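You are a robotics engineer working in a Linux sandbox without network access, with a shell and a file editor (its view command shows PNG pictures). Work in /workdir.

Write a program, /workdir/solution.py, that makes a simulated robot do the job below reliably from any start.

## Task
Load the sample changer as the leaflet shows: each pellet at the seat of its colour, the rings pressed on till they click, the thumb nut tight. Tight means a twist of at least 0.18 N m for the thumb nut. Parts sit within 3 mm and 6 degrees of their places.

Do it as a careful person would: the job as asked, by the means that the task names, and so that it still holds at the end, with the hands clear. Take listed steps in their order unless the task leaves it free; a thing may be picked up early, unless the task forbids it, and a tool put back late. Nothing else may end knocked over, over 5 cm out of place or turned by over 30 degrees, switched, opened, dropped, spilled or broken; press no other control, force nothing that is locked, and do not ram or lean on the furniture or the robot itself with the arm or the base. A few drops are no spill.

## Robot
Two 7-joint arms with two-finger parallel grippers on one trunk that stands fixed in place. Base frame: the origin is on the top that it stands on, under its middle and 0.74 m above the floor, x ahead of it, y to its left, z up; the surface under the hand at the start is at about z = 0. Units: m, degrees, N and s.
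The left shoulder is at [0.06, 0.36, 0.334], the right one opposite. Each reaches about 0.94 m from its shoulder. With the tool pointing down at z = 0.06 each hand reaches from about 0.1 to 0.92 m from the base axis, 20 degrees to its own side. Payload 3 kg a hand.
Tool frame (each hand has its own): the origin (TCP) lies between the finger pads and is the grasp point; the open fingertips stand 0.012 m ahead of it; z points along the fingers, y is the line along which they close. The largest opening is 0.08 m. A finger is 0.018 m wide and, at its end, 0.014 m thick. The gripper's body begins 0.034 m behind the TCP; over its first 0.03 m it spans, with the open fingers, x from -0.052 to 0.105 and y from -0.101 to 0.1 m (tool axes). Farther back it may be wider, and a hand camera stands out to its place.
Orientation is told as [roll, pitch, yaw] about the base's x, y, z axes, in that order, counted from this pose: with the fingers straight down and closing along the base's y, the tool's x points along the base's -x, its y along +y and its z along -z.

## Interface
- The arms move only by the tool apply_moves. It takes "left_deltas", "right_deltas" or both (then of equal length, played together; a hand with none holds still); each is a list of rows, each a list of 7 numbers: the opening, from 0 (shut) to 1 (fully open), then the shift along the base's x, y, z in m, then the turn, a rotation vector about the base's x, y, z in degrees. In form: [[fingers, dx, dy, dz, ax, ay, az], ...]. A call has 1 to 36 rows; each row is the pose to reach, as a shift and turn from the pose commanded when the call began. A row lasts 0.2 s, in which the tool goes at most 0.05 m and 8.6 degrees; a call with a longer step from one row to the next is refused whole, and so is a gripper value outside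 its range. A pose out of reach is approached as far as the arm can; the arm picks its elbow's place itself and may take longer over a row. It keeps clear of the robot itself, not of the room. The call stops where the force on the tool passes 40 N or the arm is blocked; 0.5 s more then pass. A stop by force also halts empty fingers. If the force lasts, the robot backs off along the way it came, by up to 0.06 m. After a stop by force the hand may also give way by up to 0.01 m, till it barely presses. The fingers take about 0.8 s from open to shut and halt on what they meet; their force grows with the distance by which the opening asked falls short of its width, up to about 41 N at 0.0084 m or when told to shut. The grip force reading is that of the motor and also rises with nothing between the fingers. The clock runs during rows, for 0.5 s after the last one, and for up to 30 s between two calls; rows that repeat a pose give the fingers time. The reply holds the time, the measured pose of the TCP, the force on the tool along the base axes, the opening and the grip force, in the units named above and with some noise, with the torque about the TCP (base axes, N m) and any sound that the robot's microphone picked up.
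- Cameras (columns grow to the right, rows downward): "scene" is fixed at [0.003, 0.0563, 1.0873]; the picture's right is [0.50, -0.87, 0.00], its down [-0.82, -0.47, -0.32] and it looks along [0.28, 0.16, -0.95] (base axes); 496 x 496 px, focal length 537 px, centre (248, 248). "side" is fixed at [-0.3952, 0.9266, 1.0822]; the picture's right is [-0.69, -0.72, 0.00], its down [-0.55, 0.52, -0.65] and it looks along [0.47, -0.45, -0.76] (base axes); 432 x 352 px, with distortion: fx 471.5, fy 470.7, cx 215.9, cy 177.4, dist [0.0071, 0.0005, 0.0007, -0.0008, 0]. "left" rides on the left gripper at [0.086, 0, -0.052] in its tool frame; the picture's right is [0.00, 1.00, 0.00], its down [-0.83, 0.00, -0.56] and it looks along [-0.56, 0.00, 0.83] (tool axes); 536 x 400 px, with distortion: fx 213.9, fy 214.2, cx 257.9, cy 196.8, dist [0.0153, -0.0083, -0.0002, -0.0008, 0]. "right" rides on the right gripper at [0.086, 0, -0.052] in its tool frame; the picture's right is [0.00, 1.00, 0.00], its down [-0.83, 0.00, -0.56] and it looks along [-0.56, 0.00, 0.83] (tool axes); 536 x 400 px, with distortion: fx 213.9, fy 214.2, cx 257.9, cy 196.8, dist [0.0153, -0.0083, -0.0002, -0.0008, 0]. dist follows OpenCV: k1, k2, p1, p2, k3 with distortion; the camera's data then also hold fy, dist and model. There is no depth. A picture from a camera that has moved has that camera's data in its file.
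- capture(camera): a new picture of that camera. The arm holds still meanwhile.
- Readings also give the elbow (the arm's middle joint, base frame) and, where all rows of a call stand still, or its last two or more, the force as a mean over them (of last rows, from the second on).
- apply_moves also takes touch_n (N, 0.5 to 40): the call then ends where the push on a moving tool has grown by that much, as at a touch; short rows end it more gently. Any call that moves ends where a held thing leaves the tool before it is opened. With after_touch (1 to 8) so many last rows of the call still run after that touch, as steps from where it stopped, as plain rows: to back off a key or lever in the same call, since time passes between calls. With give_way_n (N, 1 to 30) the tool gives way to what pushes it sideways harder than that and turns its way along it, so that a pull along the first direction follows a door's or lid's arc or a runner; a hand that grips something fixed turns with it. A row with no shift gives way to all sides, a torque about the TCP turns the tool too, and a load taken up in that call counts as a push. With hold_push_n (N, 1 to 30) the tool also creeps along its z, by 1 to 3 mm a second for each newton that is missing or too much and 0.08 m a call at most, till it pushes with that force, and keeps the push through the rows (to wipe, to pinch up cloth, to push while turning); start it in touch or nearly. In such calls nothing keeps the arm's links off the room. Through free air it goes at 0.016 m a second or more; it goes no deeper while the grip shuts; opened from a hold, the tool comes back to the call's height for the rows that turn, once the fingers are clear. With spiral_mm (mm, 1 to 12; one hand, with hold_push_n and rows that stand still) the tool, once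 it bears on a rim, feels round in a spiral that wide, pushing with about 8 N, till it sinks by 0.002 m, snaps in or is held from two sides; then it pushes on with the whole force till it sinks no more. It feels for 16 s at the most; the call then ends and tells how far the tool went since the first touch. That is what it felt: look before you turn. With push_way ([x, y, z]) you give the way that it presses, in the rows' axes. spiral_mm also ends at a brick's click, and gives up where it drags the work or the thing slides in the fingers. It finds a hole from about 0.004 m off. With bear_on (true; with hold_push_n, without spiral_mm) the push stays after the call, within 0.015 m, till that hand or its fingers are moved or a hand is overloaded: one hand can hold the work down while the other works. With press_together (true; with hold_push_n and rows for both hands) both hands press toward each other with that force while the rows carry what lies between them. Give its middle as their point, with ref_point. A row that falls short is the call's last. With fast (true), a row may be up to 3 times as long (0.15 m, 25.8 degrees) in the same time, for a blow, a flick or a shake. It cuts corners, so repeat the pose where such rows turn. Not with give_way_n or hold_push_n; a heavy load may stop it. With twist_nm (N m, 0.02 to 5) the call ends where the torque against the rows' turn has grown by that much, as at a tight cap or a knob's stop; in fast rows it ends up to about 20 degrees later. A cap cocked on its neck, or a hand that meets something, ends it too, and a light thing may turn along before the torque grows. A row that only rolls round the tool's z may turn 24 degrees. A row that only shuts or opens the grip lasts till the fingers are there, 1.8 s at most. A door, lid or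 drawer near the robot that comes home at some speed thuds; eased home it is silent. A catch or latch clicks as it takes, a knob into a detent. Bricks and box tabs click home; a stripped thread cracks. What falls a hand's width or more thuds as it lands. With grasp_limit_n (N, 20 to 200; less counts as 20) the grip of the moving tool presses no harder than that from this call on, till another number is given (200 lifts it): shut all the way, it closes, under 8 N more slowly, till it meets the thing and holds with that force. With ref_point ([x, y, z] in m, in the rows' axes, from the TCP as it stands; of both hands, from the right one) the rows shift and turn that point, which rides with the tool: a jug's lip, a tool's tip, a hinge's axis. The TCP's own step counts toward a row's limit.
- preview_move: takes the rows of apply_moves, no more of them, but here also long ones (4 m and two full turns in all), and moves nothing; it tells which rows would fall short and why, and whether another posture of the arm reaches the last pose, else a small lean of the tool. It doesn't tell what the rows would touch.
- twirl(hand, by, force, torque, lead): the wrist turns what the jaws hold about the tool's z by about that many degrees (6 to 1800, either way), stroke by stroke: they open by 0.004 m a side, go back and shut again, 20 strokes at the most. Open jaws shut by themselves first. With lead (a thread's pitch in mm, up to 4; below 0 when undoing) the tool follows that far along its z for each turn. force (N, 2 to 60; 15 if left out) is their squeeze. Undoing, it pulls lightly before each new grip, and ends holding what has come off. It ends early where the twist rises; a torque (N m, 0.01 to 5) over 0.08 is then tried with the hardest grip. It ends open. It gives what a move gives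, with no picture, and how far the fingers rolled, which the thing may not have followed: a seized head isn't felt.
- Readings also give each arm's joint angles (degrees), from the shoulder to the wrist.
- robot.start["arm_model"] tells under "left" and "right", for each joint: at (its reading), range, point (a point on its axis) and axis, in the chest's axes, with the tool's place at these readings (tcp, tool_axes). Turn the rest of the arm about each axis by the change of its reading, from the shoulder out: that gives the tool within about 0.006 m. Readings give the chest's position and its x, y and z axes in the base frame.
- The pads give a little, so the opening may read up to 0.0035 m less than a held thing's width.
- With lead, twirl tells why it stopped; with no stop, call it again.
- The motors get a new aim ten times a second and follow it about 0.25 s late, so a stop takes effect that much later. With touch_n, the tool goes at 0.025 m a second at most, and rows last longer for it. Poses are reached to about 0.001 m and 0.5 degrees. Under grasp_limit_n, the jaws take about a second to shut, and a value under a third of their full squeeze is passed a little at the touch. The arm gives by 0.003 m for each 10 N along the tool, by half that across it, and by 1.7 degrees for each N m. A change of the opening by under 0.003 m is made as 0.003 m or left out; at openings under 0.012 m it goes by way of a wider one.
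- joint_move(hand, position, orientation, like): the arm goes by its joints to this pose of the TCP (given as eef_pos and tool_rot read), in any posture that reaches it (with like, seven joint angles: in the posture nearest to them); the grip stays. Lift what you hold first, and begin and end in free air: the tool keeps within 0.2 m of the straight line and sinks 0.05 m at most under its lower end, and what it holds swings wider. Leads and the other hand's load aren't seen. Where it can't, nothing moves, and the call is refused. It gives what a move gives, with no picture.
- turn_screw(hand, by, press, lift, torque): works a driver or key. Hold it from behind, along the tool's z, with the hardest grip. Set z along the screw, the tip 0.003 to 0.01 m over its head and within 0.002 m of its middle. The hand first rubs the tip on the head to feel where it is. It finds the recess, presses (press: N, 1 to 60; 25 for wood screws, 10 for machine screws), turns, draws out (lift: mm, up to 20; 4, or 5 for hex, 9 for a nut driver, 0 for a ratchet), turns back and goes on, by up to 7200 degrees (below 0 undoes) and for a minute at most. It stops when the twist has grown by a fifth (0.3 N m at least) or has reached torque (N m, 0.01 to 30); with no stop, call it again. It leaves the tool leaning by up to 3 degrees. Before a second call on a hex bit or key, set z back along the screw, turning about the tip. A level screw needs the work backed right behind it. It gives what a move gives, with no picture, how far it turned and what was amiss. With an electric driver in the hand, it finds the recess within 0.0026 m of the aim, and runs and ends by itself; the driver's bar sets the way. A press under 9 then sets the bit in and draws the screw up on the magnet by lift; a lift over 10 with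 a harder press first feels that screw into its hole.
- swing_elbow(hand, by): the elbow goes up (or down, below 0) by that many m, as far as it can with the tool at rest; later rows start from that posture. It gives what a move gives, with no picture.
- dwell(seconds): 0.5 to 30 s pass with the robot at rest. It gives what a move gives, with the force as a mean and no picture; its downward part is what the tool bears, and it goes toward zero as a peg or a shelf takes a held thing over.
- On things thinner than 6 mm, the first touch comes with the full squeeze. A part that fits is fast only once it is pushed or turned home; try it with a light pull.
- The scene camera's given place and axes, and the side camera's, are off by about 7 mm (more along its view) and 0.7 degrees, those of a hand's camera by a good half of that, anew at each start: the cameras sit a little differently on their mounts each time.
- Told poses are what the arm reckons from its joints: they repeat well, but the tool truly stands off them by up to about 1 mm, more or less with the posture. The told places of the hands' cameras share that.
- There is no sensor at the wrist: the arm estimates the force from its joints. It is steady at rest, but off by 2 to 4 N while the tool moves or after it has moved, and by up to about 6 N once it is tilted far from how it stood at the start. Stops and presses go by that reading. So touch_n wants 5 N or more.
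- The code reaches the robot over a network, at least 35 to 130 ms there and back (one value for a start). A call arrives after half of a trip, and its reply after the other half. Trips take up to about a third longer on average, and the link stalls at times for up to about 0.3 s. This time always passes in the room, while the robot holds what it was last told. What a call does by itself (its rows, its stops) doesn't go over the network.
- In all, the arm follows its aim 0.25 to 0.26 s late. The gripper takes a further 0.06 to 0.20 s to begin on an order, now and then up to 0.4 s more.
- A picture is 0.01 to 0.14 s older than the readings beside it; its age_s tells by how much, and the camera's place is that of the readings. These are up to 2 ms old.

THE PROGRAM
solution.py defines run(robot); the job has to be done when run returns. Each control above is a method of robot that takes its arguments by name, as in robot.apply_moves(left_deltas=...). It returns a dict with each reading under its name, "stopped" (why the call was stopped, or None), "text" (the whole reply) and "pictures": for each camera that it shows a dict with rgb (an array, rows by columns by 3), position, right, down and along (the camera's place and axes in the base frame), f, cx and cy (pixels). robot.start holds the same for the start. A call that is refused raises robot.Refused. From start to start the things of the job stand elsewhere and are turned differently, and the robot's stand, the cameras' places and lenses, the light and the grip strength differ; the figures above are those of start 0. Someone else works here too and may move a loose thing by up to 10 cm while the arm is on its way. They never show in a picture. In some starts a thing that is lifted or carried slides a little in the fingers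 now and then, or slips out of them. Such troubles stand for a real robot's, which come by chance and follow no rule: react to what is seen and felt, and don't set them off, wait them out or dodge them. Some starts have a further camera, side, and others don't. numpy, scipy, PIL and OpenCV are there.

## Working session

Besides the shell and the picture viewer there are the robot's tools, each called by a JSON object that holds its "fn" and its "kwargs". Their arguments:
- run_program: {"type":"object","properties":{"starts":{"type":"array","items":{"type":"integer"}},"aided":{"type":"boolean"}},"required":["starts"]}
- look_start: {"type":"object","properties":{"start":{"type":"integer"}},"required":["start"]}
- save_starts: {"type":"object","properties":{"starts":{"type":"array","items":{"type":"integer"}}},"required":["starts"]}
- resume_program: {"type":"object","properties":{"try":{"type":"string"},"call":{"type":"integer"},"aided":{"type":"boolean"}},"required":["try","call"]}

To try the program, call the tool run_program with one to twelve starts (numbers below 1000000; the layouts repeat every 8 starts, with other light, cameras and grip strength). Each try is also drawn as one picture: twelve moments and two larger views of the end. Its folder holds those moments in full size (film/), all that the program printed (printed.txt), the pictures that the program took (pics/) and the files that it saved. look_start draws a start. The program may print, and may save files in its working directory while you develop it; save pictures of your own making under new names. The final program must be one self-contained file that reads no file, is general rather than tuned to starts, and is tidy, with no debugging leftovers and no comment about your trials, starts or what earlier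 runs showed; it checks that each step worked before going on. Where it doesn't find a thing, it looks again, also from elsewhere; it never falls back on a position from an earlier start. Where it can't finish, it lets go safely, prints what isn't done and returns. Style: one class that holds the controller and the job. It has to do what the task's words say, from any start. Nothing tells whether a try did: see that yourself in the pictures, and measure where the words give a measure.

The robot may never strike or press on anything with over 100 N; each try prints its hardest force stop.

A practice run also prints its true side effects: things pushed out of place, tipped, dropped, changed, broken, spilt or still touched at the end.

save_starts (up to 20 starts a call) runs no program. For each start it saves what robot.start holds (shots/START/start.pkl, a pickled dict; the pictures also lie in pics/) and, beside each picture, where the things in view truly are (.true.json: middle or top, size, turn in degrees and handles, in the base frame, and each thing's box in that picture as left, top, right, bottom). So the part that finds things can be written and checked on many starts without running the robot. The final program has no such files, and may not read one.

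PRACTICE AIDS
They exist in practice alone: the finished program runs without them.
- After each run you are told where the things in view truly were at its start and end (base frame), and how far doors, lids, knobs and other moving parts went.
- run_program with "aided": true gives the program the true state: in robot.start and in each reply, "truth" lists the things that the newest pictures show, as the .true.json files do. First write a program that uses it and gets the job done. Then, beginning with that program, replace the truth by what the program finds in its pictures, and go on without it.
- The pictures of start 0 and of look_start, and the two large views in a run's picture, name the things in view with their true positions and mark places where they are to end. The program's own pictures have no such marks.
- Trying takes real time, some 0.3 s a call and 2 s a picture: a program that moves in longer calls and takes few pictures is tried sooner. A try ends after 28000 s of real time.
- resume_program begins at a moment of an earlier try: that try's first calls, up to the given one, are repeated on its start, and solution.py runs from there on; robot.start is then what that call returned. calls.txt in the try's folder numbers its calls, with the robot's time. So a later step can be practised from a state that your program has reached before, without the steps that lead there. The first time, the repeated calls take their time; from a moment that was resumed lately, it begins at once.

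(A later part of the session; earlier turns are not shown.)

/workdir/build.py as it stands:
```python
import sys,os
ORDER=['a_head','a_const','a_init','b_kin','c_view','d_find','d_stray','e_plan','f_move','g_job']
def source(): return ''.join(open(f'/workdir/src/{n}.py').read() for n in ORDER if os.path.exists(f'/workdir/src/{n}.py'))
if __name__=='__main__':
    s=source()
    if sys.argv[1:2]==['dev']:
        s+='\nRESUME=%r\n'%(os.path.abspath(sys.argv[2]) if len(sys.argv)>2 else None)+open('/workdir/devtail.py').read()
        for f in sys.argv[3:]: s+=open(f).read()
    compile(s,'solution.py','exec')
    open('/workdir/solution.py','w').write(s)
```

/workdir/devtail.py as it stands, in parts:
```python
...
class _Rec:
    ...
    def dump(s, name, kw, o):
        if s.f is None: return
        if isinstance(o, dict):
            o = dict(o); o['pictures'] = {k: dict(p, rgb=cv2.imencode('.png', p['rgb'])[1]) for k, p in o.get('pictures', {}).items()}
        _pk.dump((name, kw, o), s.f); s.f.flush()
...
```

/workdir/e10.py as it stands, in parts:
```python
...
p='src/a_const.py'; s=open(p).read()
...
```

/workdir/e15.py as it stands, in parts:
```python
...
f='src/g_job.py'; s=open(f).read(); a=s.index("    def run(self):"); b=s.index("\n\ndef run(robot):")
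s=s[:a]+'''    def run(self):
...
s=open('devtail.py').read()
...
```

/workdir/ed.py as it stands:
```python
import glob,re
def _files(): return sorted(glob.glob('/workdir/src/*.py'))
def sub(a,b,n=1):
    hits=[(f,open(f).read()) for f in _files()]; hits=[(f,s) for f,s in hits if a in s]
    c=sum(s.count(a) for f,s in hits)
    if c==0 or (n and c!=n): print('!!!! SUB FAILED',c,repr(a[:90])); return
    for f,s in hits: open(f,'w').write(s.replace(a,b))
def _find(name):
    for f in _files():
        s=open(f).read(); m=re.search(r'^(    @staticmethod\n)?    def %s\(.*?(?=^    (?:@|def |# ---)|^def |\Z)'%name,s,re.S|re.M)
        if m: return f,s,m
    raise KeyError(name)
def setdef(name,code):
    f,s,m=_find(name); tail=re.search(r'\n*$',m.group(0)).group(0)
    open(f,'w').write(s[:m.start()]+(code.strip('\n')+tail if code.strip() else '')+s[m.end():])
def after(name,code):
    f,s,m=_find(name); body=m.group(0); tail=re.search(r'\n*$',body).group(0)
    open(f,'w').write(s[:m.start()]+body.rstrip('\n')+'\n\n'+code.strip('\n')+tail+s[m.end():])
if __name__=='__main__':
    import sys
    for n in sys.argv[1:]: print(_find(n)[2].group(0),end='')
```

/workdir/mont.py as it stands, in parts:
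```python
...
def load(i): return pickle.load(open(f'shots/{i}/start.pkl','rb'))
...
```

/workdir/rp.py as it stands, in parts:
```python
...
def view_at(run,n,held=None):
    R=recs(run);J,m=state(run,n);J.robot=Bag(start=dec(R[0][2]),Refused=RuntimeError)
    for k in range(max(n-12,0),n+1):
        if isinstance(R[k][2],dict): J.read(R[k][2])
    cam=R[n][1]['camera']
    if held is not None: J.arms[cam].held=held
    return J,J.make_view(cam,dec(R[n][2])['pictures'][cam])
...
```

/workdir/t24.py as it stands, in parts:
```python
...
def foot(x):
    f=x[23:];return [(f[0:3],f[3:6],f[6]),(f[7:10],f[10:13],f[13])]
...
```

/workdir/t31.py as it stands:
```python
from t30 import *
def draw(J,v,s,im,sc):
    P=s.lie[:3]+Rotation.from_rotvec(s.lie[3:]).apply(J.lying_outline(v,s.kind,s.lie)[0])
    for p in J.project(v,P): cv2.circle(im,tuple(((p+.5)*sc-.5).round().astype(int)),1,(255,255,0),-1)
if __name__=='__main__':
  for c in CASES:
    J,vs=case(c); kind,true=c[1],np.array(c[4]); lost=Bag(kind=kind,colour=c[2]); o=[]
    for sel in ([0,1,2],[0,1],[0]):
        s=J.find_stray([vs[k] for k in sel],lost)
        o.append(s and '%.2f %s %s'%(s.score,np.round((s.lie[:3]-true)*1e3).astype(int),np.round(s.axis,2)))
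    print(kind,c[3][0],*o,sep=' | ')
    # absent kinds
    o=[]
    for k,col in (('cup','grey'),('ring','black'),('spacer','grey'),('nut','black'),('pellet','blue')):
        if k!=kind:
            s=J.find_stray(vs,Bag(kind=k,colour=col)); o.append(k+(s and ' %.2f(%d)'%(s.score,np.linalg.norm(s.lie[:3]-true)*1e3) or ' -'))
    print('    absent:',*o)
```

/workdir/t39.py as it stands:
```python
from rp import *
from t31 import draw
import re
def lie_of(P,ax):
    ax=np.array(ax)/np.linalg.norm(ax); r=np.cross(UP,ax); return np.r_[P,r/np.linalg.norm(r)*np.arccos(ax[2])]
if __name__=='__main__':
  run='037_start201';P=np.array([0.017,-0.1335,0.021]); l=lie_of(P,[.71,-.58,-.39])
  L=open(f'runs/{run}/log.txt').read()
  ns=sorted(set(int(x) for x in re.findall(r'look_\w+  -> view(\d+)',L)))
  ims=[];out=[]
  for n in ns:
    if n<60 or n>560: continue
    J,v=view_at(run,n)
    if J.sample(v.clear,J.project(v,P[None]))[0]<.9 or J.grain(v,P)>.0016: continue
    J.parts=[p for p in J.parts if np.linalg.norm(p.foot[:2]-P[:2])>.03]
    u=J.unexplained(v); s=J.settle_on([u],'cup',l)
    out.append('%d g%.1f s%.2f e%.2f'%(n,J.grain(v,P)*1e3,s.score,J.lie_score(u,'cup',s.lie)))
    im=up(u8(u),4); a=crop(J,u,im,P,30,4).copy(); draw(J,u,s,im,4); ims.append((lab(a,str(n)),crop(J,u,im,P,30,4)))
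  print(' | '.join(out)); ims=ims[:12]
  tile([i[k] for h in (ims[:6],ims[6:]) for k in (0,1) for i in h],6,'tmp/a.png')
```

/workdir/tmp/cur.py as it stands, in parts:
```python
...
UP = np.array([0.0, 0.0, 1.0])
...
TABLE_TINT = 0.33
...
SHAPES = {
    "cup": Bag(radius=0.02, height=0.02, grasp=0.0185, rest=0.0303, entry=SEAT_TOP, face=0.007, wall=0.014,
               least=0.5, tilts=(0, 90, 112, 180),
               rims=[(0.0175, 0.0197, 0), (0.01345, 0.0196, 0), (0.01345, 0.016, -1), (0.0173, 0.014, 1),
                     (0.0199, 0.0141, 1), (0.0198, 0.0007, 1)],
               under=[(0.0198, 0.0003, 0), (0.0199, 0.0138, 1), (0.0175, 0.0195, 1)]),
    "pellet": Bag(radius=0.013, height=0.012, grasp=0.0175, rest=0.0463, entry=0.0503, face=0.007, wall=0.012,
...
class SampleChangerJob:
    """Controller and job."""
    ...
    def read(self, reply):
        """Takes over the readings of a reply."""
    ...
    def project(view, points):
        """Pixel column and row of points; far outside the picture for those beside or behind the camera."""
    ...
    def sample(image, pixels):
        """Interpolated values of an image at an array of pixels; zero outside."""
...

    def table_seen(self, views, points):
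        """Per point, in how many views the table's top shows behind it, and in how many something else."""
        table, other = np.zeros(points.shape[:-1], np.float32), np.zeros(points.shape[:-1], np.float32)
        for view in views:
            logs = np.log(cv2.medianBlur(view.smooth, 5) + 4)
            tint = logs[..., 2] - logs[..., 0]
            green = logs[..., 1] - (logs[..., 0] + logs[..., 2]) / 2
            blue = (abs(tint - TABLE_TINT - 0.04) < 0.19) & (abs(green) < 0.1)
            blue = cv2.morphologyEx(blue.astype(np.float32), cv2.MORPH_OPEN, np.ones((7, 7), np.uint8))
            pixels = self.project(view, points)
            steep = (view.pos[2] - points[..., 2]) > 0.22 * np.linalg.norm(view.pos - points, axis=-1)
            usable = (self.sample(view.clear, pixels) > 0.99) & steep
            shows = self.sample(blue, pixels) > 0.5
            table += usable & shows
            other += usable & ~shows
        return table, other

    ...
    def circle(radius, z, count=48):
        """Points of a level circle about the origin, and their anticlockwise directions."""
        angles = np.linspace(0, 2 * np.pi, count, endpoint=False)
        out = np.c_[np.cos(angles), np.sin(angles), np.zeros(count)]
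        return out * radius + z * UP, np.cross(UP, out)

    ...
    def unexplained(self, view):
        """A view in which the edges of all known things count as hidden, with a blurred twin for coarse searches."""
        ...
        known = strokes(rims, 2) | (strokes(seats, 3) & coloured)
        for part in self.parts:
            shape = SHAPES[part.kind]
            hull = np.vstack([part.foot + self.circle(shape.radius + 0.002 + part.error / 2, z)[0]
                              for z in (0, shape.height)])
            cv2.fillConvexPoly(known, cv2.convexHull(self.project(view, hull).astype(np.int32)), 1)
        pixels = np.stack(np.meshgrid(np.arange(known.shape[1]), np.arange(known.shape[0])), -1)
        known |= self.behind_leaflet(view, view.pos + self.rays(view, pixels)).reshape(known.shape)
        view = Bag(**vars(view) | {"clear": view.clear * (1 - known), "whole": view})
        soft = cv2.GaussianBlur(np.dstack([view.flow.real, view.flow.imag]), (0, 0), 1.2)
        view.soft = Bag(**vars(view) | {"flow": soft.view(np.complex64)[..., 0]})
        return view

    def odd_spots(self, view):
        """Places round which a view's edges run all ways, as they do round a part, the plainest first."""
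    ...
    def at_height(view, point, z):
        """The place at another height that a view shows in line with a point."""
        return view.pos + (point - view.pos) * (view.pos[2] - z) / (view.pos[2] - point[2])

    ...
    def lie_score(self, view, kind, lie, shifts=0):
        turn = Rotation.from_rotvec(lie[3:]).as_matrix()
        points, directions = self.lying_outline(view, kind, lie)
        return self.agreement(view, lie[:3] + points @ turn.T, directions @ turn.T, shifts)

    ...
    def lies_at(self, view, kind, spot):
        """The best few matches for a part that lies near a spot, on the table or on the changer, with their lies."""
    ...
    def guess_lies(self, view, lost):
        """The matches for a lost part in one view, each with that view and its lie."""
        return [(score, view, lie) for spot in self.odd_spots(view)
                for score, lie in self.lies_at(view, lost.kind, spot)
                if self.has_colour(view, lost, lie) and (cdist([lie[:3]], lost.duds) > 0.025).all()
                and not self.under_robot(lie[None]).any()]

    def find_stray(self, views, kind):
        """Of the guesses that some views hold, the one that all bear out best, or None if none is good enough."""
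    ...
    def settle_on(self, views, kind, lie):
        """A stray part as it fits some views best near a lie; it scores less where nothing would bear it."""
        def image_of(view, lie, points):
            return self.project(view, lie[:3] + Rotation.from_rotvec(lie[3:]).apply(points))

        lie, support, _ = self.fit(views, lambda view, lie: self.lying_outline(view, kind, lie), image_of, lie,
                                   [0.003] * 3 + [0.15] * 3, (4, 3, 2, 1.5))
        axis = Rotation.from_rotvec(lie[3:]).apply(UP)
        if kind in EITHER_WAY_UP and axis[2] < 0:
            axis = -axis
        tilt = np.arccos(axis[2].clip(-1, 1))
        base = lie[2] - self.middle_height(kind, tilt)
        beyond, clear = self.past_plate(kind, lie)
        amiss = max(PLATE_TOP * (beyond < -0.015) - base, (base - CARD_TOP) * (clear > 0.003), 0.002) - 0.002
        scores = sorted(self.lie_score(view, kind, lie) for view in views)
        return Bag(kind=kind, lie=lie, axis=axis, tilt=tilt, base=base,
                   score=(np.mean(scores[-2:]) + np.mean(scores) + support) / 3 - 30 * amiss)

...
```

View /workdir/tmp/a.png

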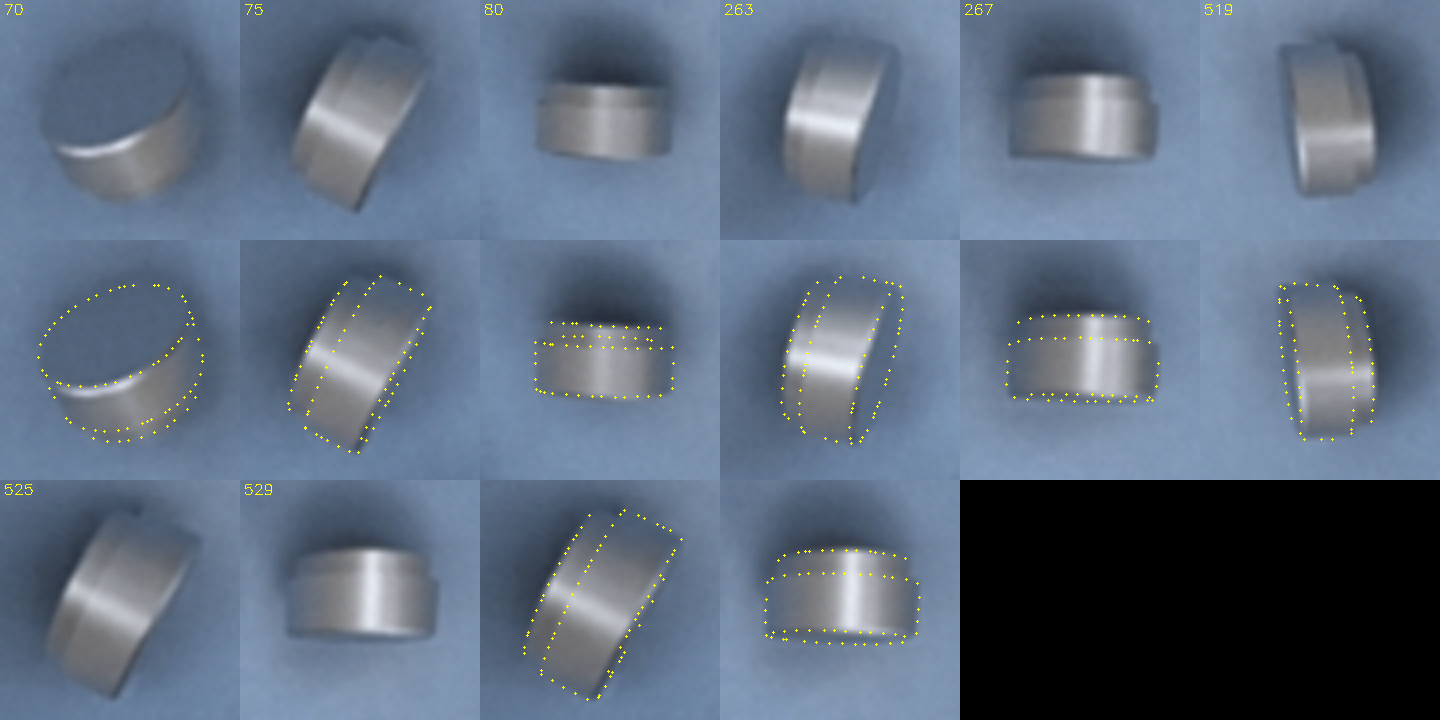

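```bash
cd /workdir && cat > t40.py <<'EOF'
from rp import *
from t39 import lie_of
import inspect
for run,P,ax,ns in (('037_start201',[0.017,-0.1335,0.021],[.71,-.58,-.39],(70,75,80,263,267,519,525,529)),('036_start201',[0.147,-0.035,0.02],[.67,.64,-.37],(165,169,173,182,187,191))):
  P=np.array(P);l=lie_of(P,ax)
  for n in ns:
    J,v=view_at(run,n); J.parts=[p for p in J.parts if np.linalg.norm(p.foot[:2]-P[:2])>.03]
    u=J.unexplained(v); sp=J.odd_spots(u); d=[np.linalg.norm(J.at_height(u,s,.02)-P) for s in sp]; k=int(np.argmin(d))
    L=J.lies_at(u,'cup',sp[k]); s=J.settle_on([u],'cup',l)
    print(n,'spot',k,'%.0f'%(d[k]*1e3),'true soft %.2f'%J.lie_score(u.soft,'cup',s.lie),' '.join('%.2f/%d/%d'%(s,np.degrees(np.arccos(np.clip(Rotation.from_rotvec(x[3:]).apply(UP)@ax,-1,1))),np.linalg.norm(x[:3]-P)*1e3) for s,x in L))
EOF
python t40.py
```

```text
70 spot 0 8 true soft 0.34 0.38/67/11 0.36/6/1 0.35/8/1 0.34/14/2 0.30/17/2 0.30/24/7
75 spot 0 3 true soft 0.41 0.41/112/13 0.38/67/11 0.38/133/6 0.37/123/4 0.37/129/5 0.36/116/4
80 spot 0 11 true soft 0.29 0.60/67/12 0.47/112/11 0.44/129/1 0.44/116/4 0.41/6/24 0.41/123/2
263 spot 0 6 true soft 0.32 0.46/112/12 0.45/67/12 0.42/129/3 0.40/123/2 0.39/134/3 0.39/133/3
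267 spot 0 5 true soft 0.38 0.57/67/13 0.46/94/10 0.45/112/11 0.43/103/9 0.41/85/10 0.40/129/7
519 spot 0 10 true soft 0.34 0.57/67/13 0.49/112/13 0.42/94/9 0.41/103/8 0.40/75/10 0.40/85/9
525 spot 0 6 true soft 0.37 0.41/67/11 0.39/112/12 0.38/129/2 0.35/123/1 0.35/133/3 0.35/133/4
529 spot 0 8 true soft 0.36 0.56/67/14 0.49/112/12 0.41/94/10 0.39/103/8 0.39/85/5 0.39/133/6
165 spot 0 7 true soft 0.43 0.42/4/2 0.38/68/10 0.36/8/2 0.36/13/3 0.35/154/12 0.34/22/8
169 spot 0 5 true soft 0.45 0.41/111/10 0.41/68/10 0.40/4/2 0.35/157/3 0.34/22/9 0.32/157/6
173 spot 0 5 true soft 0.41 0.41/68/10 0.41/8/3 0.40/4/2 0.33/27/9 0.32/18/5 0.31/22/9
182 spot 0 3 true soft 0.45 0.43/4/2 0.41/111/10 0.41/8/4 0.40/68/11 0.36/22/9 0.35/134/3
187 spot 0 10 true soft 0.44 0.42/4/4 0.34/22/8 0.34/8/4 0.33/68/10 0.33/13/5 0.31/111/11
191 spot 0 5 true soft 0.44 0.44/4/2 0.39/68/11 0.35/111/10 0.33/8/5 0.33/22/8 0.30/25/9
```

```bash
cd /workdir && cat > t41.py <<'EOF'
from rp import *
from t39 import lie_of
A=([0.017,-0.1335,0.021],[.71,-.58,-.39]);B=([0.147,-0.035,0.02],[.67,.64,-.37])
SETS=[('037_start201',*A,(70,75,80)),('037_start201',*A,(263,267)),('037_start201',*A,(519,525,529)),('036_start201',*B,(165,169,173)),('036_start201',*B,(182,187,191)),
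('036_start201',[-.1275,-.0958,0.01],[0.01,0,-1],(251,256)),('025_start104',[.427,.662,.02],[.76,.65,0],(44,48,53)),('026_start104',[.307,.274,.046],[0.01,0,1],(30,34,38))]
if not os.path.exists('tmp/sets.pkl'):
    D=[]
    for run,P,ax,ns in SETS:
        vs=[]
        for n in ns:
            J,v=view_at(run,n); J.parts=[p for p in J.parts if np.linalg.norm(p.foot[:2]-P[:2])>.03]; vs.append(v)
        J.robot=None; D.append((vars(J),vs,np.array(P),np.array(ax)/np.linalg.norm(ax)))
    pickle.dump(D,open('tmp/sets.pkl','wb'))
def load_sets():
    for s,vs,P,ax in pickle.load(open('tmp/sets.pkl','rb')):
        J=SampleChangerJob.__new__(SampleChangerJob);vars(J).update(s); yield J,vs,P,ax
def field(v,hp,k,floor,lum=1):
    root=np.sqrt(v.smooth.clip(0)+6); lg=np.log(v.smooth+4)
    if hp: root=root-cv2.GaussianBlur(root,(0,0),hp)
    x=np.dstack([lum*root,k*(lg[...,2]-lg[...,0])])
    g=cv2.Sobel(x,-1,1,0,scale=1/8)+1j*cv2.Sobel(x,-1,0,1,scale=1/8); f=(g**2).sum(2)
    return (f/(abs(f)+floor**2)).astype(np.complex64)
if __name__=='__main__':
  U=SHAPES['cup'].under
  for name,args,under in (('v0',(0,0,.2),U),('v0 ns',(0,0,.2),[U[0],U[2]]),('hp3',(3,0,.15),U),('hp2',(2,0,.1),U),('hp3 k6',(3,6,.15),U),('hp3 k6 ns',(3,6,.15),[U[0],U[2]]),('hp2 k12',(2,12,.15),U),('tint',(0,10,.2,0),U),('k10 f.4',(0,10,.4),U)):
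    SHAPES['cup'].under=under; out=[]
    for J,vs,P,ax in load_sets():
        us=[];lost=Bag(kind='cup',colour='grey',duds=np.zeros((0,3)))
        for v in vs:
            v.flow=field(v,*args); u=J.unexplained(v); us.append(u)
        t=J.settle_on(us,'cup',lie_of(P,ax)); ts=np.mean([J.lie_score(u.soft,'cup',t.lie) for u in us])
        G=[l for u in us for s,l in J.lies_at(u,'cup',J.at_height(u,P,.03))]
        ang=lambda l:np.degrees(np.arccos(np.clip(Rotation.from_rotvec(l[3:]).apply(UP)@ax,-1,1)))
        W=[J.settle_on(us,'cup',l) for l in G]; w=max([x.score for x in W if ang(x.lie)>25 or np.linalg.norm(x.lie[:3]-P)>.005],default=0)
        out.append('%2d/%2d n%-2d'%(100*t.score,100*w,sum(ang(l)<25 for l in G)))
    print('%-10s'%name,*out,sep=' | ')
EOF
python t41.py
```

```text
v0         | 41/35 n5  | 53/36 n0  | 52/41 n0  | 49/33 n8  | 49/37 n10 | 79/39 n2  | 53/46 n8  | 66/43 n7 
v0 ns      | 47/36 n6  | 65/35 n4  | 67/41 n6  | 57/35 n10 | 54/42 n8  | 88/43 n2  | 58/38 n9  | 66/41 n8 
hp3        | 43/32 n11 | 53/34 n6  | 56/44 n9  | 46/32 n8  | 45/37 n14 | 82/59 n2  | 55/44 n9  | 69/56 n10
hp2        | 47/33 n13 | 55/39 n9  | 59/47 n11 | 47/33 n9  | 47/39 n14 | 83/56 n2  | 57/42 n9  | 68/57 n11
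hp3 k6     | 47/32 n10 | 55/30 n5  | 57/35 n8  | 47/34 n9  | 48/37 n13 | 83/60 n2  | 58/45 n9  | 70/50 n8 
hp3 k6 ns  | 54/38 n10 | 68/46 n6  | 72/39 n9  | 59/37 n11 | 57/44 n9  | 89/60 n2  | 65/45 n9  | 70/57 n9 
hp2 k12    | 47/36 n9  | 55/33 n5  | 57/38 n7  | 45/34 n8  | 46/36 n9  | 84/54 n2  | 57/41 n10 | 68/53 n10
tint       | 38/25 n8  | 44/26 n4  | 44/40 n6  | 34/25 n8  | 32/29 n6  | 73/37 n2  | 43/31 n9  | 32/30 n0 
k10 f.4    | 39/28 n7  | 49/28 n1  | 49/32 n2  | 41/25 n9  | 41/34 n13 | 77/38 n2  | 50/33 n10 | 60/44 n6 
```

```bash
cd /workdir && cat > e25.py <<'EOF'
from ed import *
sub("under=[(0.0198, 0.0003, 0), (0.0199, 0.0138, 1), (0.0175, 0.0195, 1)]","under=[(0.0198, 0.0003, 0), (0.0175, 0.0195, 1)]")
sub("""            logs = np.log(cv2.medianBlur(view.smooth, 5) + 4)
            tint = logs[..., 2] - logs[..., 0]
            green = logs[..., 1] - (logs[..., 0] + logs[..., 2]) / 2
            blue = (abs(tint - TABLE_TINT - 0.04) < 0.19) & (abs(green) < 0.1)
            blue = cv2.morphologyEx(blue.astype(np.float32), cv2.MORPH_OPEN, np.ones((7, 7), np.uint8))
""","""            blue = cv2.morphologyEx(self.table_pixels(view), cv2.MORPH_OPEN, np.ones((7, 7), np.uint8))
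""")
sub("""    def table_seen(self""","""    @staticmethod
    def table_pixels(view):
        \"\"\"1 for the pixels that have the colour of the table's top, else 0.\"\"\"
        logs = np.log(cv2.medianBlur(view.smooth, 5) + 4)
        tint = logs[..., 2] - logs[..., 0]
        green = logs[..., 1] - (logs[..., 0] + logs[..., 2]) / 2
        return ((abs(tint - TABLE_TINT - 0.04) < 0.19) & (abs(green) < 0.1)).astype(np.float32)

    def table_seen(self""")
sub("""        view = Bag(**vars(view) | {"clear": view.clear * (1 - known), "whole": view})
""","""        view = Bag(**vars(view) | {"clear": view.clear * (1 - known), "whole": view})
        view.foreign = view.clear * (1 - self.table_pixels(view))
""")
after('lie_score','''
    def cup_bonus(self, view, kind, lie):
        """A cup that mirrors the table has faint edges; so it counts when one shows as a lone grey patch."""
        rim = self.circle(SHAPES[kind].radius, 0)[0] @ view.rot.T
        inner, outer = (self.sample(view.foreign, self.project(view, lie[:3] + share * rim)).mean()
                        for share in (0.4, 1.4))
        return 0.2 * max(inner - 3 * outer, 0) * (kind == "cup")
''')
sub("""        scores = sorted(self.lie_score(view, kind, lie) for view in views)
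""","""        scores = sorted(self.lie_score(view, kind, lie) for view in views)
        bonus = np.mean([self.cup_bonus(view, kind, lie) for view in views])
""")
sub("score=(np.mean(scores[-2:]) + np.mean(scores) + support) / 3 - 30 * amiss)","score=(np.mean(scores[-2:]) + np.mean(scores) + support) / 3 + bonus - 30 * amiss)")
sub("""        return [(score, view, lie) for spot in self.odd_spots(view)
""","""        return [(score + self.cup_bonus(view, lost.kind, lie), view, lie) for spot in self.odd_spots(view)
""")
EOF
python e25.py; cat > t42.py <<'EOF'
from rp import *
import re
for run,trues in (('037_start201',[[0.017,-0.1335,0.021],[0.147,-.041,.01],[-.205,.026,.01]]),('036_start201',[[0.147,-0.035,0.02],[-.1275,-.0958,0.01]])):
    L=open(f'runs/{run}/log.txt').read(); C={}
    sets=[tuple(int(x) for x in re.findall(r'\d+',m)) for m in re.findall(r'find_stray \(\(([^)]*)\), cup',L)]
    out=[]
    for ns in sets:
        if run[:3]=='036' and ns[0]>380: break
        for n in ns:
            if n not in C:
                if len(C)>4: C.pop(next(iter(C)))
                J,v=view_at(run,n); J.parts=[p for p in J.parts if p.kind!='cup' or p.foot[0]<-.04 and n<230 and run[:3]=='036']
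                if run[:3]=='037' and n>50 and sum(map(len,J.sites))<4: J.sites[0]=['cup']
                u=J.unexplained(v); u.guesses=J.guess_lies(u,Bag(kind='cup',colour='grey',duds=np.zeros((0,3)))); C[n]=J,u
        J=C[ns[-1]][0]; us=[C[n][1] for n in ns]; s=J.find_stray(us,'cup')
        if s:
            d=cdist([s.lie[:3]],trues).min()
            out.append('%d:%d %s%.2f(%.2f)'%(ns[0],len(ns),'T' if d<.006 else 't' if d<.03 else 'F%s'%s.lie[:3].round(2),s.score,np.mean([J.cup_bonus(u,'cup',s.lie) for u in us])))
    print(run,*out,sep=' | ')
EOF
time python t42.py
```

```text
037_start201 | 15:2 T0.95(0.20) | 70:2 T0.63(0.14) | 70:3 T0.65(0.16) | 87:1 F[ 0.32 -0.01  0.02]0.62(0.07) | 95:2 F[ 0.32 -0.05  0.02]0.44(0.00) | 95:3 F[ 0.32 -0.02  0.02]0.43(0.01) | 107:1 F[ 0.08 -0.45  0.02]0.43(0.00) | 111:1 F[ 0.38 -0.3   0.02]0.53(0.00) | 127:1 F[0.11 0.14 0.02]0.59(0.03) | 133:2 F[0.11 0.12 0.02]0.43(0.05) | 152:1 T0.55(0.00) | 185:1 F[0.11 0.52 0.02]0.56(0.00) | 190:2 F[0.13 0.15 0.02]0.53(0.04) | 251:2 T0.57(0.06) | 257:2 T0.51(0.08) | 257:3 T0.72(0.12) | 278:1 F[0.1  0.12 0.02]0.64(0.01) | 285:2 F[0.11 0.13 0.02]0.44(0.00) | 298:1 F[ 0.08 -0.45  0.02]0.55(0.00) | 302:3 F[ 0.29 -0.07  0.02]0.57(0.00) | 310:2 F[ 0.29 -0.07  0.02]0.55(0.06) | 315:2 F[ 0.3  -0.06  0.02]0.49(0.01) | 315:3 T0.54(0.09) | 333:1 T1.06(0.20) | 361:1 F[0.11 0.14 0.02]0.64(0.02) | 485:1 F[ 0.28 -0.04  0.02]0.64(0.00) | 490:2 F[ 0.3  -0.06  0.02]0.44(0.05) | 503:1 F[ 0.56 -0.92  0.02]0.47(0.00) | 511:1 T1.05(0.20) | 519:2 T0.89(0.20) | 519:3 T0.89(0.20) | 534:1 F[0.16 0.62 0.02]0.47(0.00) | 539:2 F[0.11 0.14 0.02]0.64(0.03) | 556:1 F[0.11 0.14 0.02]0.57(0.07) | 560:2 F[ 0.3  -0.    0.02]0.47(0.06) | 577:1 F[ 0.77 -0.09  0.02]0.48(0.00) | 582:1 F[ 1.04 -0.5   0.02]0.62(0.00) | 645:2 T0.66(0.15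) | 645:3 T0.75(0.16) | 686:2 T0.89(0.20)
036_start201 | 165:2 T0.73(0.15) | 165:3 T0.71(0.14) | 177:1 T0.80(0.19) | 182:2 T0.72(0.14) | 182:3 T0.75(0.16) | 197:1 F[ 0.56 -0.29  0.02]0.47(0.06) | 200:2 F[ 0.77 -0.1   0.02]0.48(0.00) | 200:3 F[ 0.77 -0.1   0.02]0.48(0.00) | 209:1 F[ 0.56 -0.29  0.02]0.48(0.06) | 213:1 T0.82(0.16) | 220:2 T0.49(0.10) | 220:3 T0.68(0.13) | 251:2 T1.11(0.20) | 270:2 F[-0.36  0.03  0.02]0.48(0.00) | 278:3 T0.54(0.04) | 294:1 F[0.12 0.15 0.02]0.64(0.04) | 300:2 F[0.14 0.14 0.02]0.45(0.03) | 300:3 F[0.11 0.14 0.02]0.45(0.00) | 339:1 F[ 0.33 -0.01  0.02]0.55(0.00) | 347:2 T0.52(0.10) | 365:2 F[0.11 0.12 0.02]0.43(0.00)
real	3m52.258s
user	4m14.515s
sys	0m4.093s
```

```bash
cd /workdir && ls && wc -l src/* && cat t42.py | head -80
```

```text
__pycache__
ba.py
ba2.py
build.py
chk.py
chk2.py
dev0.py
devtail.py
dims.py
e1.py
e10.py
e11.py
e12.py
e13.py
e14.py
e15.py
e16.py
e17.py
e18.py
e19.py
e2.py
e20.py
e21.py
e22.py
e23.py
e24.py
e25.py
e3.py
e4.py
e5.py
e6.py
e7.py
e8.py
e9.py
ed.py
fake.py
geo.py
hist.py
k0.py
kt.py
kt2.py
lg.sh
lib.py
m1.py
m2.py
m3.py
m4.py
mis.py
mk_grips.py
mk_takes.py
mont.py
off.py
p1.py
pics
pp.py
probe_guard.py
rp.py
rt.sh
runs
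shots
show.py
solution.py
src
st1.py
start0
t1.py
t10.py
t11.py
t12.py
t13.py
t14.py
t15.py
t16.py
t17.py
t18.py
t19.py
t2.py
t20.py
t21.py
t22.py
t23.py
t24.py
t25.py
t26.py
t27.py
t28.py
t29.py
t3.py
t30.py
t31.py
t32.py
t33.py
t34.py
t35.py
t36.py
t37.py
t38.py
t39.py
t4.py
t40.py
t41.py
t42.py
t5.py
t6.py
t7.py
t8.py
t9.py
t_ch.py
t_d2.py
t_det.py
t_dim.py
t_grip.py
t_leaf.py
t_plan.py
t_plan2.py
t_pole.py
t_room.py
t_route.py
t_stat.py
t_tab.py
t_takes.py
tmp
topview.py
truth.py
unused.py
v1.py
vw.py
    69 src/a_const.py
    44 src/a_head.py
    44 src/a_init.py
   100 src/b_kin.py
   247 src/c_view.py
   391 src/d_find.py
   161 src/d_stray.py
   276 src/e_plan.py
   271 src/f_move.py
   653 src/g_job.py
  2256 total
from rp import *
import re
for run,trues in (('037_start201',[[0.017,-0.1335,0.021],[0.147,-.041,.01],[-.205,.026,.01]]),('036_start201',[[0.147,-0.035,0.02],[-.1275,-.0958,0.01]])):
    L=open(f'runs/{run}/log.txt').read(); C={}
    sets=[tuple(int(x) for x in re.findall(r'\d+',m)) for m in re.findall(r'find_stray \(\(([^)]*)\), cup',L)]
    out=[]
    for ns in sets:
        if run[:3]=='036' and ns[0]>380: break
        for n in ns:
            if n not in C:
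                if len(C)>4: C.pop(next(iter(C)))
                J,v=view_at(run,n); J.parts=[p for p in J.parts if p.kind!='cup' or p.foot[0]<-.04 and n<230 and run[:3]=='036']
                if run[:3]=='037' and n>50 and sum(map(len,J.sites))<4: J.sites[0]=['cup']
                u=J.unexplained(v); u.guesses=J.guess_lies(u,Bag(kind='cup',colour='grey',duds=np.zeros((0,3)))); C[n]=J,u
        J=C[ns[-1]][0]; us=[C[n][1] for n in ns]; s=J.find_stray(us,'cup')
        if s:
            d=cdist([s.lie[:3]],trues).min()
            out.append('%d:%d %s%.2f(%.2f)'%(ns[0],len(ns),'T' if d<.006 else 't' if d<.03 else 'F%s'%s.lie[:3].round(2),s.score,np.mean([J.cup_bonus(u,'cup',s.lie) for u in us])))
    print(run,*out,sep=' | ')
```

```bash
cd /workdir && cat src/d_stray.py
```

```text
    # ---------------------------------------------------------------- parts that have gone astray

    def unexplained(self, view):
        """A view in which the edges of all known things count as hidden, with a blurred twin for coarse searches."""
        def strokes(rims, width):
            mask = np.zeros(view.clear.shape, np.uint8)
            for col, row in self.project(view, np.vstack(rims)).round().astype(int):
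                cv2.circle(mask, (int(col), int(row)), width, 1, -1)
            return mask

        centre, covered = np.r_[self.changer.pose[:2], 0], "cover" in self.sites[STUD]
        rims = [centre + self.circle(PLATE_RADIUS, PLATE_TOP, 600)[0]]
        rims += [centre + self.circle(0.003, z, 12)[0] for z in np.arange(PLATE_TOP, STUD_TOP, 0.001)]
        rims += [centre + self.circle(COVER_RADIUS, SHAPES["cover"].rest + 0.002, 600)[0]] * covered
        for site, kinds in enumerate(self.sites):
            for kind in kinds:
                foot = self.place_of(kind, site)
                rims.append(foot + self.part_outline(kind, view.pos - foot, 5)[0])
        seats = [seat + self.circle(radius, z, 200)[0] for seat in self.seat_centres(self.changer.pose)
                 for radius in (SEAT_INNER, SEAT_OUTER) for z in (PLATE_TOP, SEAT_TOP)]
        coloured = maximum_filter(self.hue_and_chroma(view.smooth)[1] > 0.3, 7)
        known = strokes(rims, 2) | (strokes(seats, 3) & coloured)
        for part in self.parts:
            shape = SHAPES[part.kind]
            hull = np.vstack([part.foot + self.circle(shape.radius + 0.002 + part.error / 2, z)[0]
                              for z in (0, shape.height)])
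            cv2.fillConvexPoly(known, cv2.convexHull(self.project(view, hull).astype(np.int32)), 1)
        pixels = np.stack(np.meshgrid(np.arange(known.shape[1]), np.arange(known.shape[0])), -1)
        known |= self.behind_leaflet(view, view.pos + self.rays(view, pixels)).reshape(known.shape)
        view = Bag(**vars(view) | {"clear": view.clear * (1 - known), "whole": view})
        view.foreign = view.clear * (1 - self.table_pixels(view))
        soft = cv2.GaussianBlur(np.dstack([view.flow.real, view.flow.imag]), (0, 0), 1.2)
        view.soft = Bag(**vars(view) | {"flow": soft.view(np.complex64)[..., 0]})
        return view

    def odd_spots(self, view):
        """Places round which a view's edges run all ways, as they do round a part, the plainest first."""
        field = view.flow * abs(view.flow) * view.clear
        points = self.grid(view.pos, 0.5, 0.004, 0.03)
        layers = cv2.GaussianBlur(np.dstack([abs(field), field.real, field.imag]), (0, 0), 2.5)
        layers = self.sample(layers, self.project(view, points))
        layers[~self.on_table(points)] = 0
        layers = cv2.GaussianBlur(cv2.blur(layers, (11, 11)), (0, 0), 2)
        grain = self.grain(view, points)
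        energy = (layers[..., 0] - np.hypot(layers[..., 1], layers[..., 2])) / np.maximum(grain, 0.0008) * 0.001
        energy[(grain > 0.0035) | self.under_robot(points.reshape(-1, 3)).reshape(grain.shape)] = 0
        spots = []
        while len(spots) < 12 and energy.max() > 0.008:
            spots.append(points.reshape(-1, 3)[energy.argmax()])
            energy[np.linalg.norm(points - spots[-1], axis=2) < 0.026] = 0
        return spots

    @staticmethod
    def at_height(view, point, z):
        """The place at another height that a view shows in line with a point."""
        return view.pos + (point - view.pos) * (view.pos[2] - z) / (view.pos[2] - point[2])

    def lying_outline(self, view, kind, lie):
        """The edges that show of a part, counted from its middle; a lie is that middle and a rotation vector.

        The points are spread evenly in the picture, so that a rim which is seen edge on counts only once.
        """
        half, turn = SHAPES[kind].height / 2 * UP, Rotation.from_rotvec(lie[3:]).as_matrix()
        points, directions = self.part_outline(kind, (view.pos - lie[:3]) @ turn + half, 2)
        cells = (self.project(view, lie[:3] + (points - half) @ turn.T) / 3).round()
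        keep = np.unique(cells @ [1, 1000], return_index=True)[1]
        return points[keep] - half, directions[keep]

    def lie_score(self, view, kind, lie, shifts=0):
        turn = Rotation.from_rotvec(lie[3:]).as_matrix()
        points, directions = self.lying_outline(view, kind, lie)
        return self.agreement(view, lie[:3] + points @ turn.T, directions @ turn.T, shifts)

    def cup_bonus(self, view, kind, lie):
        """A cup that mirrors the table has faint edges; so it counts when one shows as a lone grey patch."""
        rim = self.circle(SHAPES[kind].radius, 0)[0] @ view.rot.T
        inner, outer = (self.sample(view.foreign, self.project(view, lie[:3] + share * rim)).mean()
                        for share in (0.4, 1.4))
        return 0.2 * max(inner - 3 * outer, 0) * (kind == "cup")

    @staticmethod
    def middle_height(kind, tilt):
        """How far a part's middle is above its lowest point."""
        return SHAPES[kind].radius * np.sin(tilt) + SHAPES[kind].height / 2 * abs(np.cos(tilt))

    def past_plate(self, kind, middle):
        """How far a part's middle is beyond the changer's plate, and how far its outermost rim is."""
        beyond = np.linalg.norm(middle[:2] - self.changer.pose[:2]) - PLATE_RADIUS
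        return beyond, beyond - self.span(kind)

    def lies_at(self, view, kind, spot):
        """The best few matches for a part that lies near a spot, on the table or on the changer, with their lies."""
        half = np.clip(0.02 / self.grain(view, spot), 9, 27)
        shifts = self.grid((0, 0), half, 1.8, 0).reshape(-1, 1, 3)[..., :2]
        highest = self.changer_columns()[1:, 3].max(initial=PLATE_TOP)
        found = []
        for base in np.arange(0, highest + 0.01, 0.0155):
            tilts = np.arange(0, 37 if kind == "cover" else 181, 18) if base else SHAPES[kind].tilts
            for tilt in np.radians(tilts):
                middle = self.at_height(view, spot, base + self.middle_height(kind, tilt))
                beyond, clear = self.past_plate(kind, middle)
                if (base > 0 and clear > 0) or (base < PLATE_TOP and beyond < -0.005):
                    continue
                for turn in tilt * self.circle(1, 0, 1 + round((17 if base else 35) * np.sin(tilt)))[0]:
                    scores = self.lie_score(view.soft, kind, np.r_[middle, turn], shifts)
                    found.append((scores.max(), shifts[scores.argmax(), 0], middle, turn))
        found.sort(key=lambda each: -each[0])
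        return [(score, np.r_[self.at_height(view, view.pos + self.rays(view, self.project(view, middle) + shift)[0],
                                             middle[2]), turn]) for score, shift, middle, turn in found[:6]]

    def has_colour(self, view, lost, lie):
        """Whether what a view shows where a part would lie has its colour; half of a cup may mirror the table."""
        points = Rotation.from_rotvec(lie[3:]).apply(self.lying_outline(view, lost.kind, lie)[0])
        face, ground = (self.sample(view.smooth, self.project(view, lie[:3] + share * points)) for share in (0.75, 1.8))
        if lost.kind == "cup":
            face = face[np.argsort(self.hue_and_chroma(face)[1])[:len(face) // 2 + 1]]
        name = self.colour_name(lost.kind, face, ground)
        return name is not None and (lost.kind != "pellet" or name == lost.colour)

    def guess_lies(self, view, lost):
        """The matches for a lost part in one view, each with that view and its lie."""
        return [(score + self.cup_bonus(view, lost.kind, lie), view, lie) for spot in self.odd_spots(view)
                for score, lie in self.lies_at(view, lost.kind, spot)
                if self.has_colour(view, lost, lie) and (cdist([lie[:3]], lost.duds) > 0.025).all()
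                and not self.under_robot(lie[None]).any()]

    def find_stray(self, views, kind):
        """Of the guesses that some views hold, the one that all bear out best, or None if none is good enough."""
        guesses, strays = [guess for view in views for guess in view.guesses], []
        for _, view, lie in sorted(guesses, key=lambda guess: -guess[0])[:30]:
            borne = len(views) > 1 and self.past_plate(kind, lie)[1] < 0
            rises = np.arange(-0.012, 0.0201, 0.002) if borne else [0]
            lies = [np.r_[self.at_height(view, lie[:3], lie[2] + rise), lie[3:]] for rise in rises]
            strays.append(self.settle_on(views, kind, max(lies, key=lambda lie: sum(
                self.lie_score(each.soft, kind, lie) for each in views))))
        if not strays:
            return None
        best = max(strays, key=lambda stray: stray.score)
        over = (Rotation.from_rotvec(best.lie[3:]) * Rotation.from_rotvec([np.pi, 0, 0])).as_rotvec()
        best = max(best, self.settle_on(views, kind, np.r_[best.lie[:3], over]), key=lambda stray: stray.score)
        return best if best.score > 0.85 * SHAPES[kind].least else None

    def settle_on(self, views, kind, lie):
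        """A stray part as it fits some views best near a lie; it scores less where nothing would bear it."""
        def image_of(view, lie, points):
            return self.project(view, lie[:3] + Rotation.from_rotvec(lie[3:]).apply(points))

        lie, support, _ = self.fit(views, lambda view, lie: self.lying_outline(view, kind, lie), image_of, lie,
                                   [0.003] * 3 + [0.15] * 3, (4, 3, 2, 1.5))
        axis = Rotation.from_rotvec(lie[3:]).apply(UP)
        if kind in EITHER_WAY_UP and axis[2] < 0:
            axis = -axis
        tilt = np.arccos(axis[2].clip(-1, 1))
        base = lie[2] - self.middle_height(kind, tilt)
        beyond, clear = self.past_plate(kind, lie)
        amiss = max(PLATE_TOP * (beyond < -0.015) - base, (base - CARD_TOP) * (clear > 0.003), 0.002) - 0.002
        scores = sorted(self.lie_score(view, kind, lie) for view in views)
        bonus = np.mean([self.cup_bonus(view, kind, lie) for view in views])
        return Bag(kind=kind, lie=lie, axis=axis, tilt=tilt, base=base,
                   score=(np.mean(scores[-2:]) + np.mean(scores) + support) / 3 + bonus - 30 * amiss)
```

```bash
cd /workdir && python build.py dev >/dev/null && time python t42.py 2>&1 | fold -w 3000
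```

```text
037_start201 | 15:2 T0.95(0.20) | 70:2 T0.63(0.14) | 70:3 T0.65(0.16) | 87:1 F[ 0.32 -0.01  0.02]0.62(0.07) | 95:2 F[ 0.32 -0.05  0.02]0.44(0.00) | 95:3 F[ 0.32 -0.02  0.02]0.43(0.01) | 107:1 F[ 0.08 -0.45  0.02]0.43(0.00) | 111:1 F[ 0.38 -0.3   0.02]0.53(0.00) | 127:1 F[0.11 0.14 0.02]0.59(0.03) | 133:2 F[0.11 0.12 0.02]0.43(0.05) | 152:1 T0.55(0.00) | 185:1 F[0.11 0.52 0.02]0.56(0.00) | 190:2 F[0.13 0.15 0.02]0.53(0.04) | 251:2 T0.57(0.06) | 257:2 T0.51(0.08) | 257:3 T0.72(0.12) | 278:1 F[0.1  0.12 0.02]0.64(0.01) | 285:2 F[0.11 0.13 0.02]0.44(0.00) | 298:1 F[ 0.08 -0.45  0.02]0.55(0.00) | 302:3 F[ 0.29 -0.07  0.02]0.57(0.00) | 310:2 F[ 0.29 -0.07  0.02]0.55(0.06) | 315:2 F[ 0.3  -0.06  0.02]0.49(0.01) | 315:3 T0.54(0.09) | 333:1 T1.06(0.20) | 361:1 F[0.11 0.14 0.02]0.64(0.02) | 485:1 F[ 0.28 -0.04  0.02]0.64(0.00) | 490:2 F[ 0.3  -0.06  0.02]0.44(0.05) | 503:1 F[ 0.56 -0.92  0.02]0.47(0.00) | 511:1 T1.05(0.20) | 519:2 T0.89(0.20) | 519:3 T0.89(0.20) | 534:1 F[0.16 0.62 0.02]0.47(0.00) | 539:2 F[0.11 0.14 0.02]0.64(0.03) | 556:1 F[0.11 0.14 0.02]0.57(0.07) | 560:2 F[ 0.3  -0.    0.02]0.47(0.06) | 577:1 F[ 0.77 -0.09  0.02]0.48(0.00) | 582:1 F[ 1.04 -0.5   0.02]0.62(0.00) | 645:2 T0.66(0.15) | 645:3 T0.75(0.16) | 686:2 T0.89(0.20)
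036_start201 | 165:2 T0.73(0.15) | 165:3 T0.71(0.14) | 177:1 T0.80(0.19) | 182:2 T0.72(0.14) | 182:3 T0.75(0.16) | 197:1 F[ 0.56 -0.29  0.02]0.47(0.06) | 200:2 F[ 0.77 -0.1   0.02]0.48(0.00) | 200:3 F[ 0.77 -0.1   0.02]0.48(0.00) | 209:1 F[ 0.56 -0.29  0.02]0.48(0.06) | 213:1 T0.82(0.16) | 220:2 T0.49(0.10) | 220:3 T0.68(0.13) | 251:2 T1.11(0.20) | 270:2 F[-0.36  0.03  0.02]0.48(0.00) | 278:3 T0.54(0.04) | 294:1 F[0.12 0.15 0.02]0.64(0.04) | 300:2 F[0.14 0.14 0.02]0.45(0.03) | 300:3 F[0.11 0.14 0.02]0.45(0.00) | 339:1 F[ 0.33 -0.01  0.02]0.55(0.00) | 347:2 T0.52(0.10) | 365:2 F[0.11 0.12 0.02]0.43(0.00)
real	4m10.307s
user	4m28.848s
sys	0m4.948s
```

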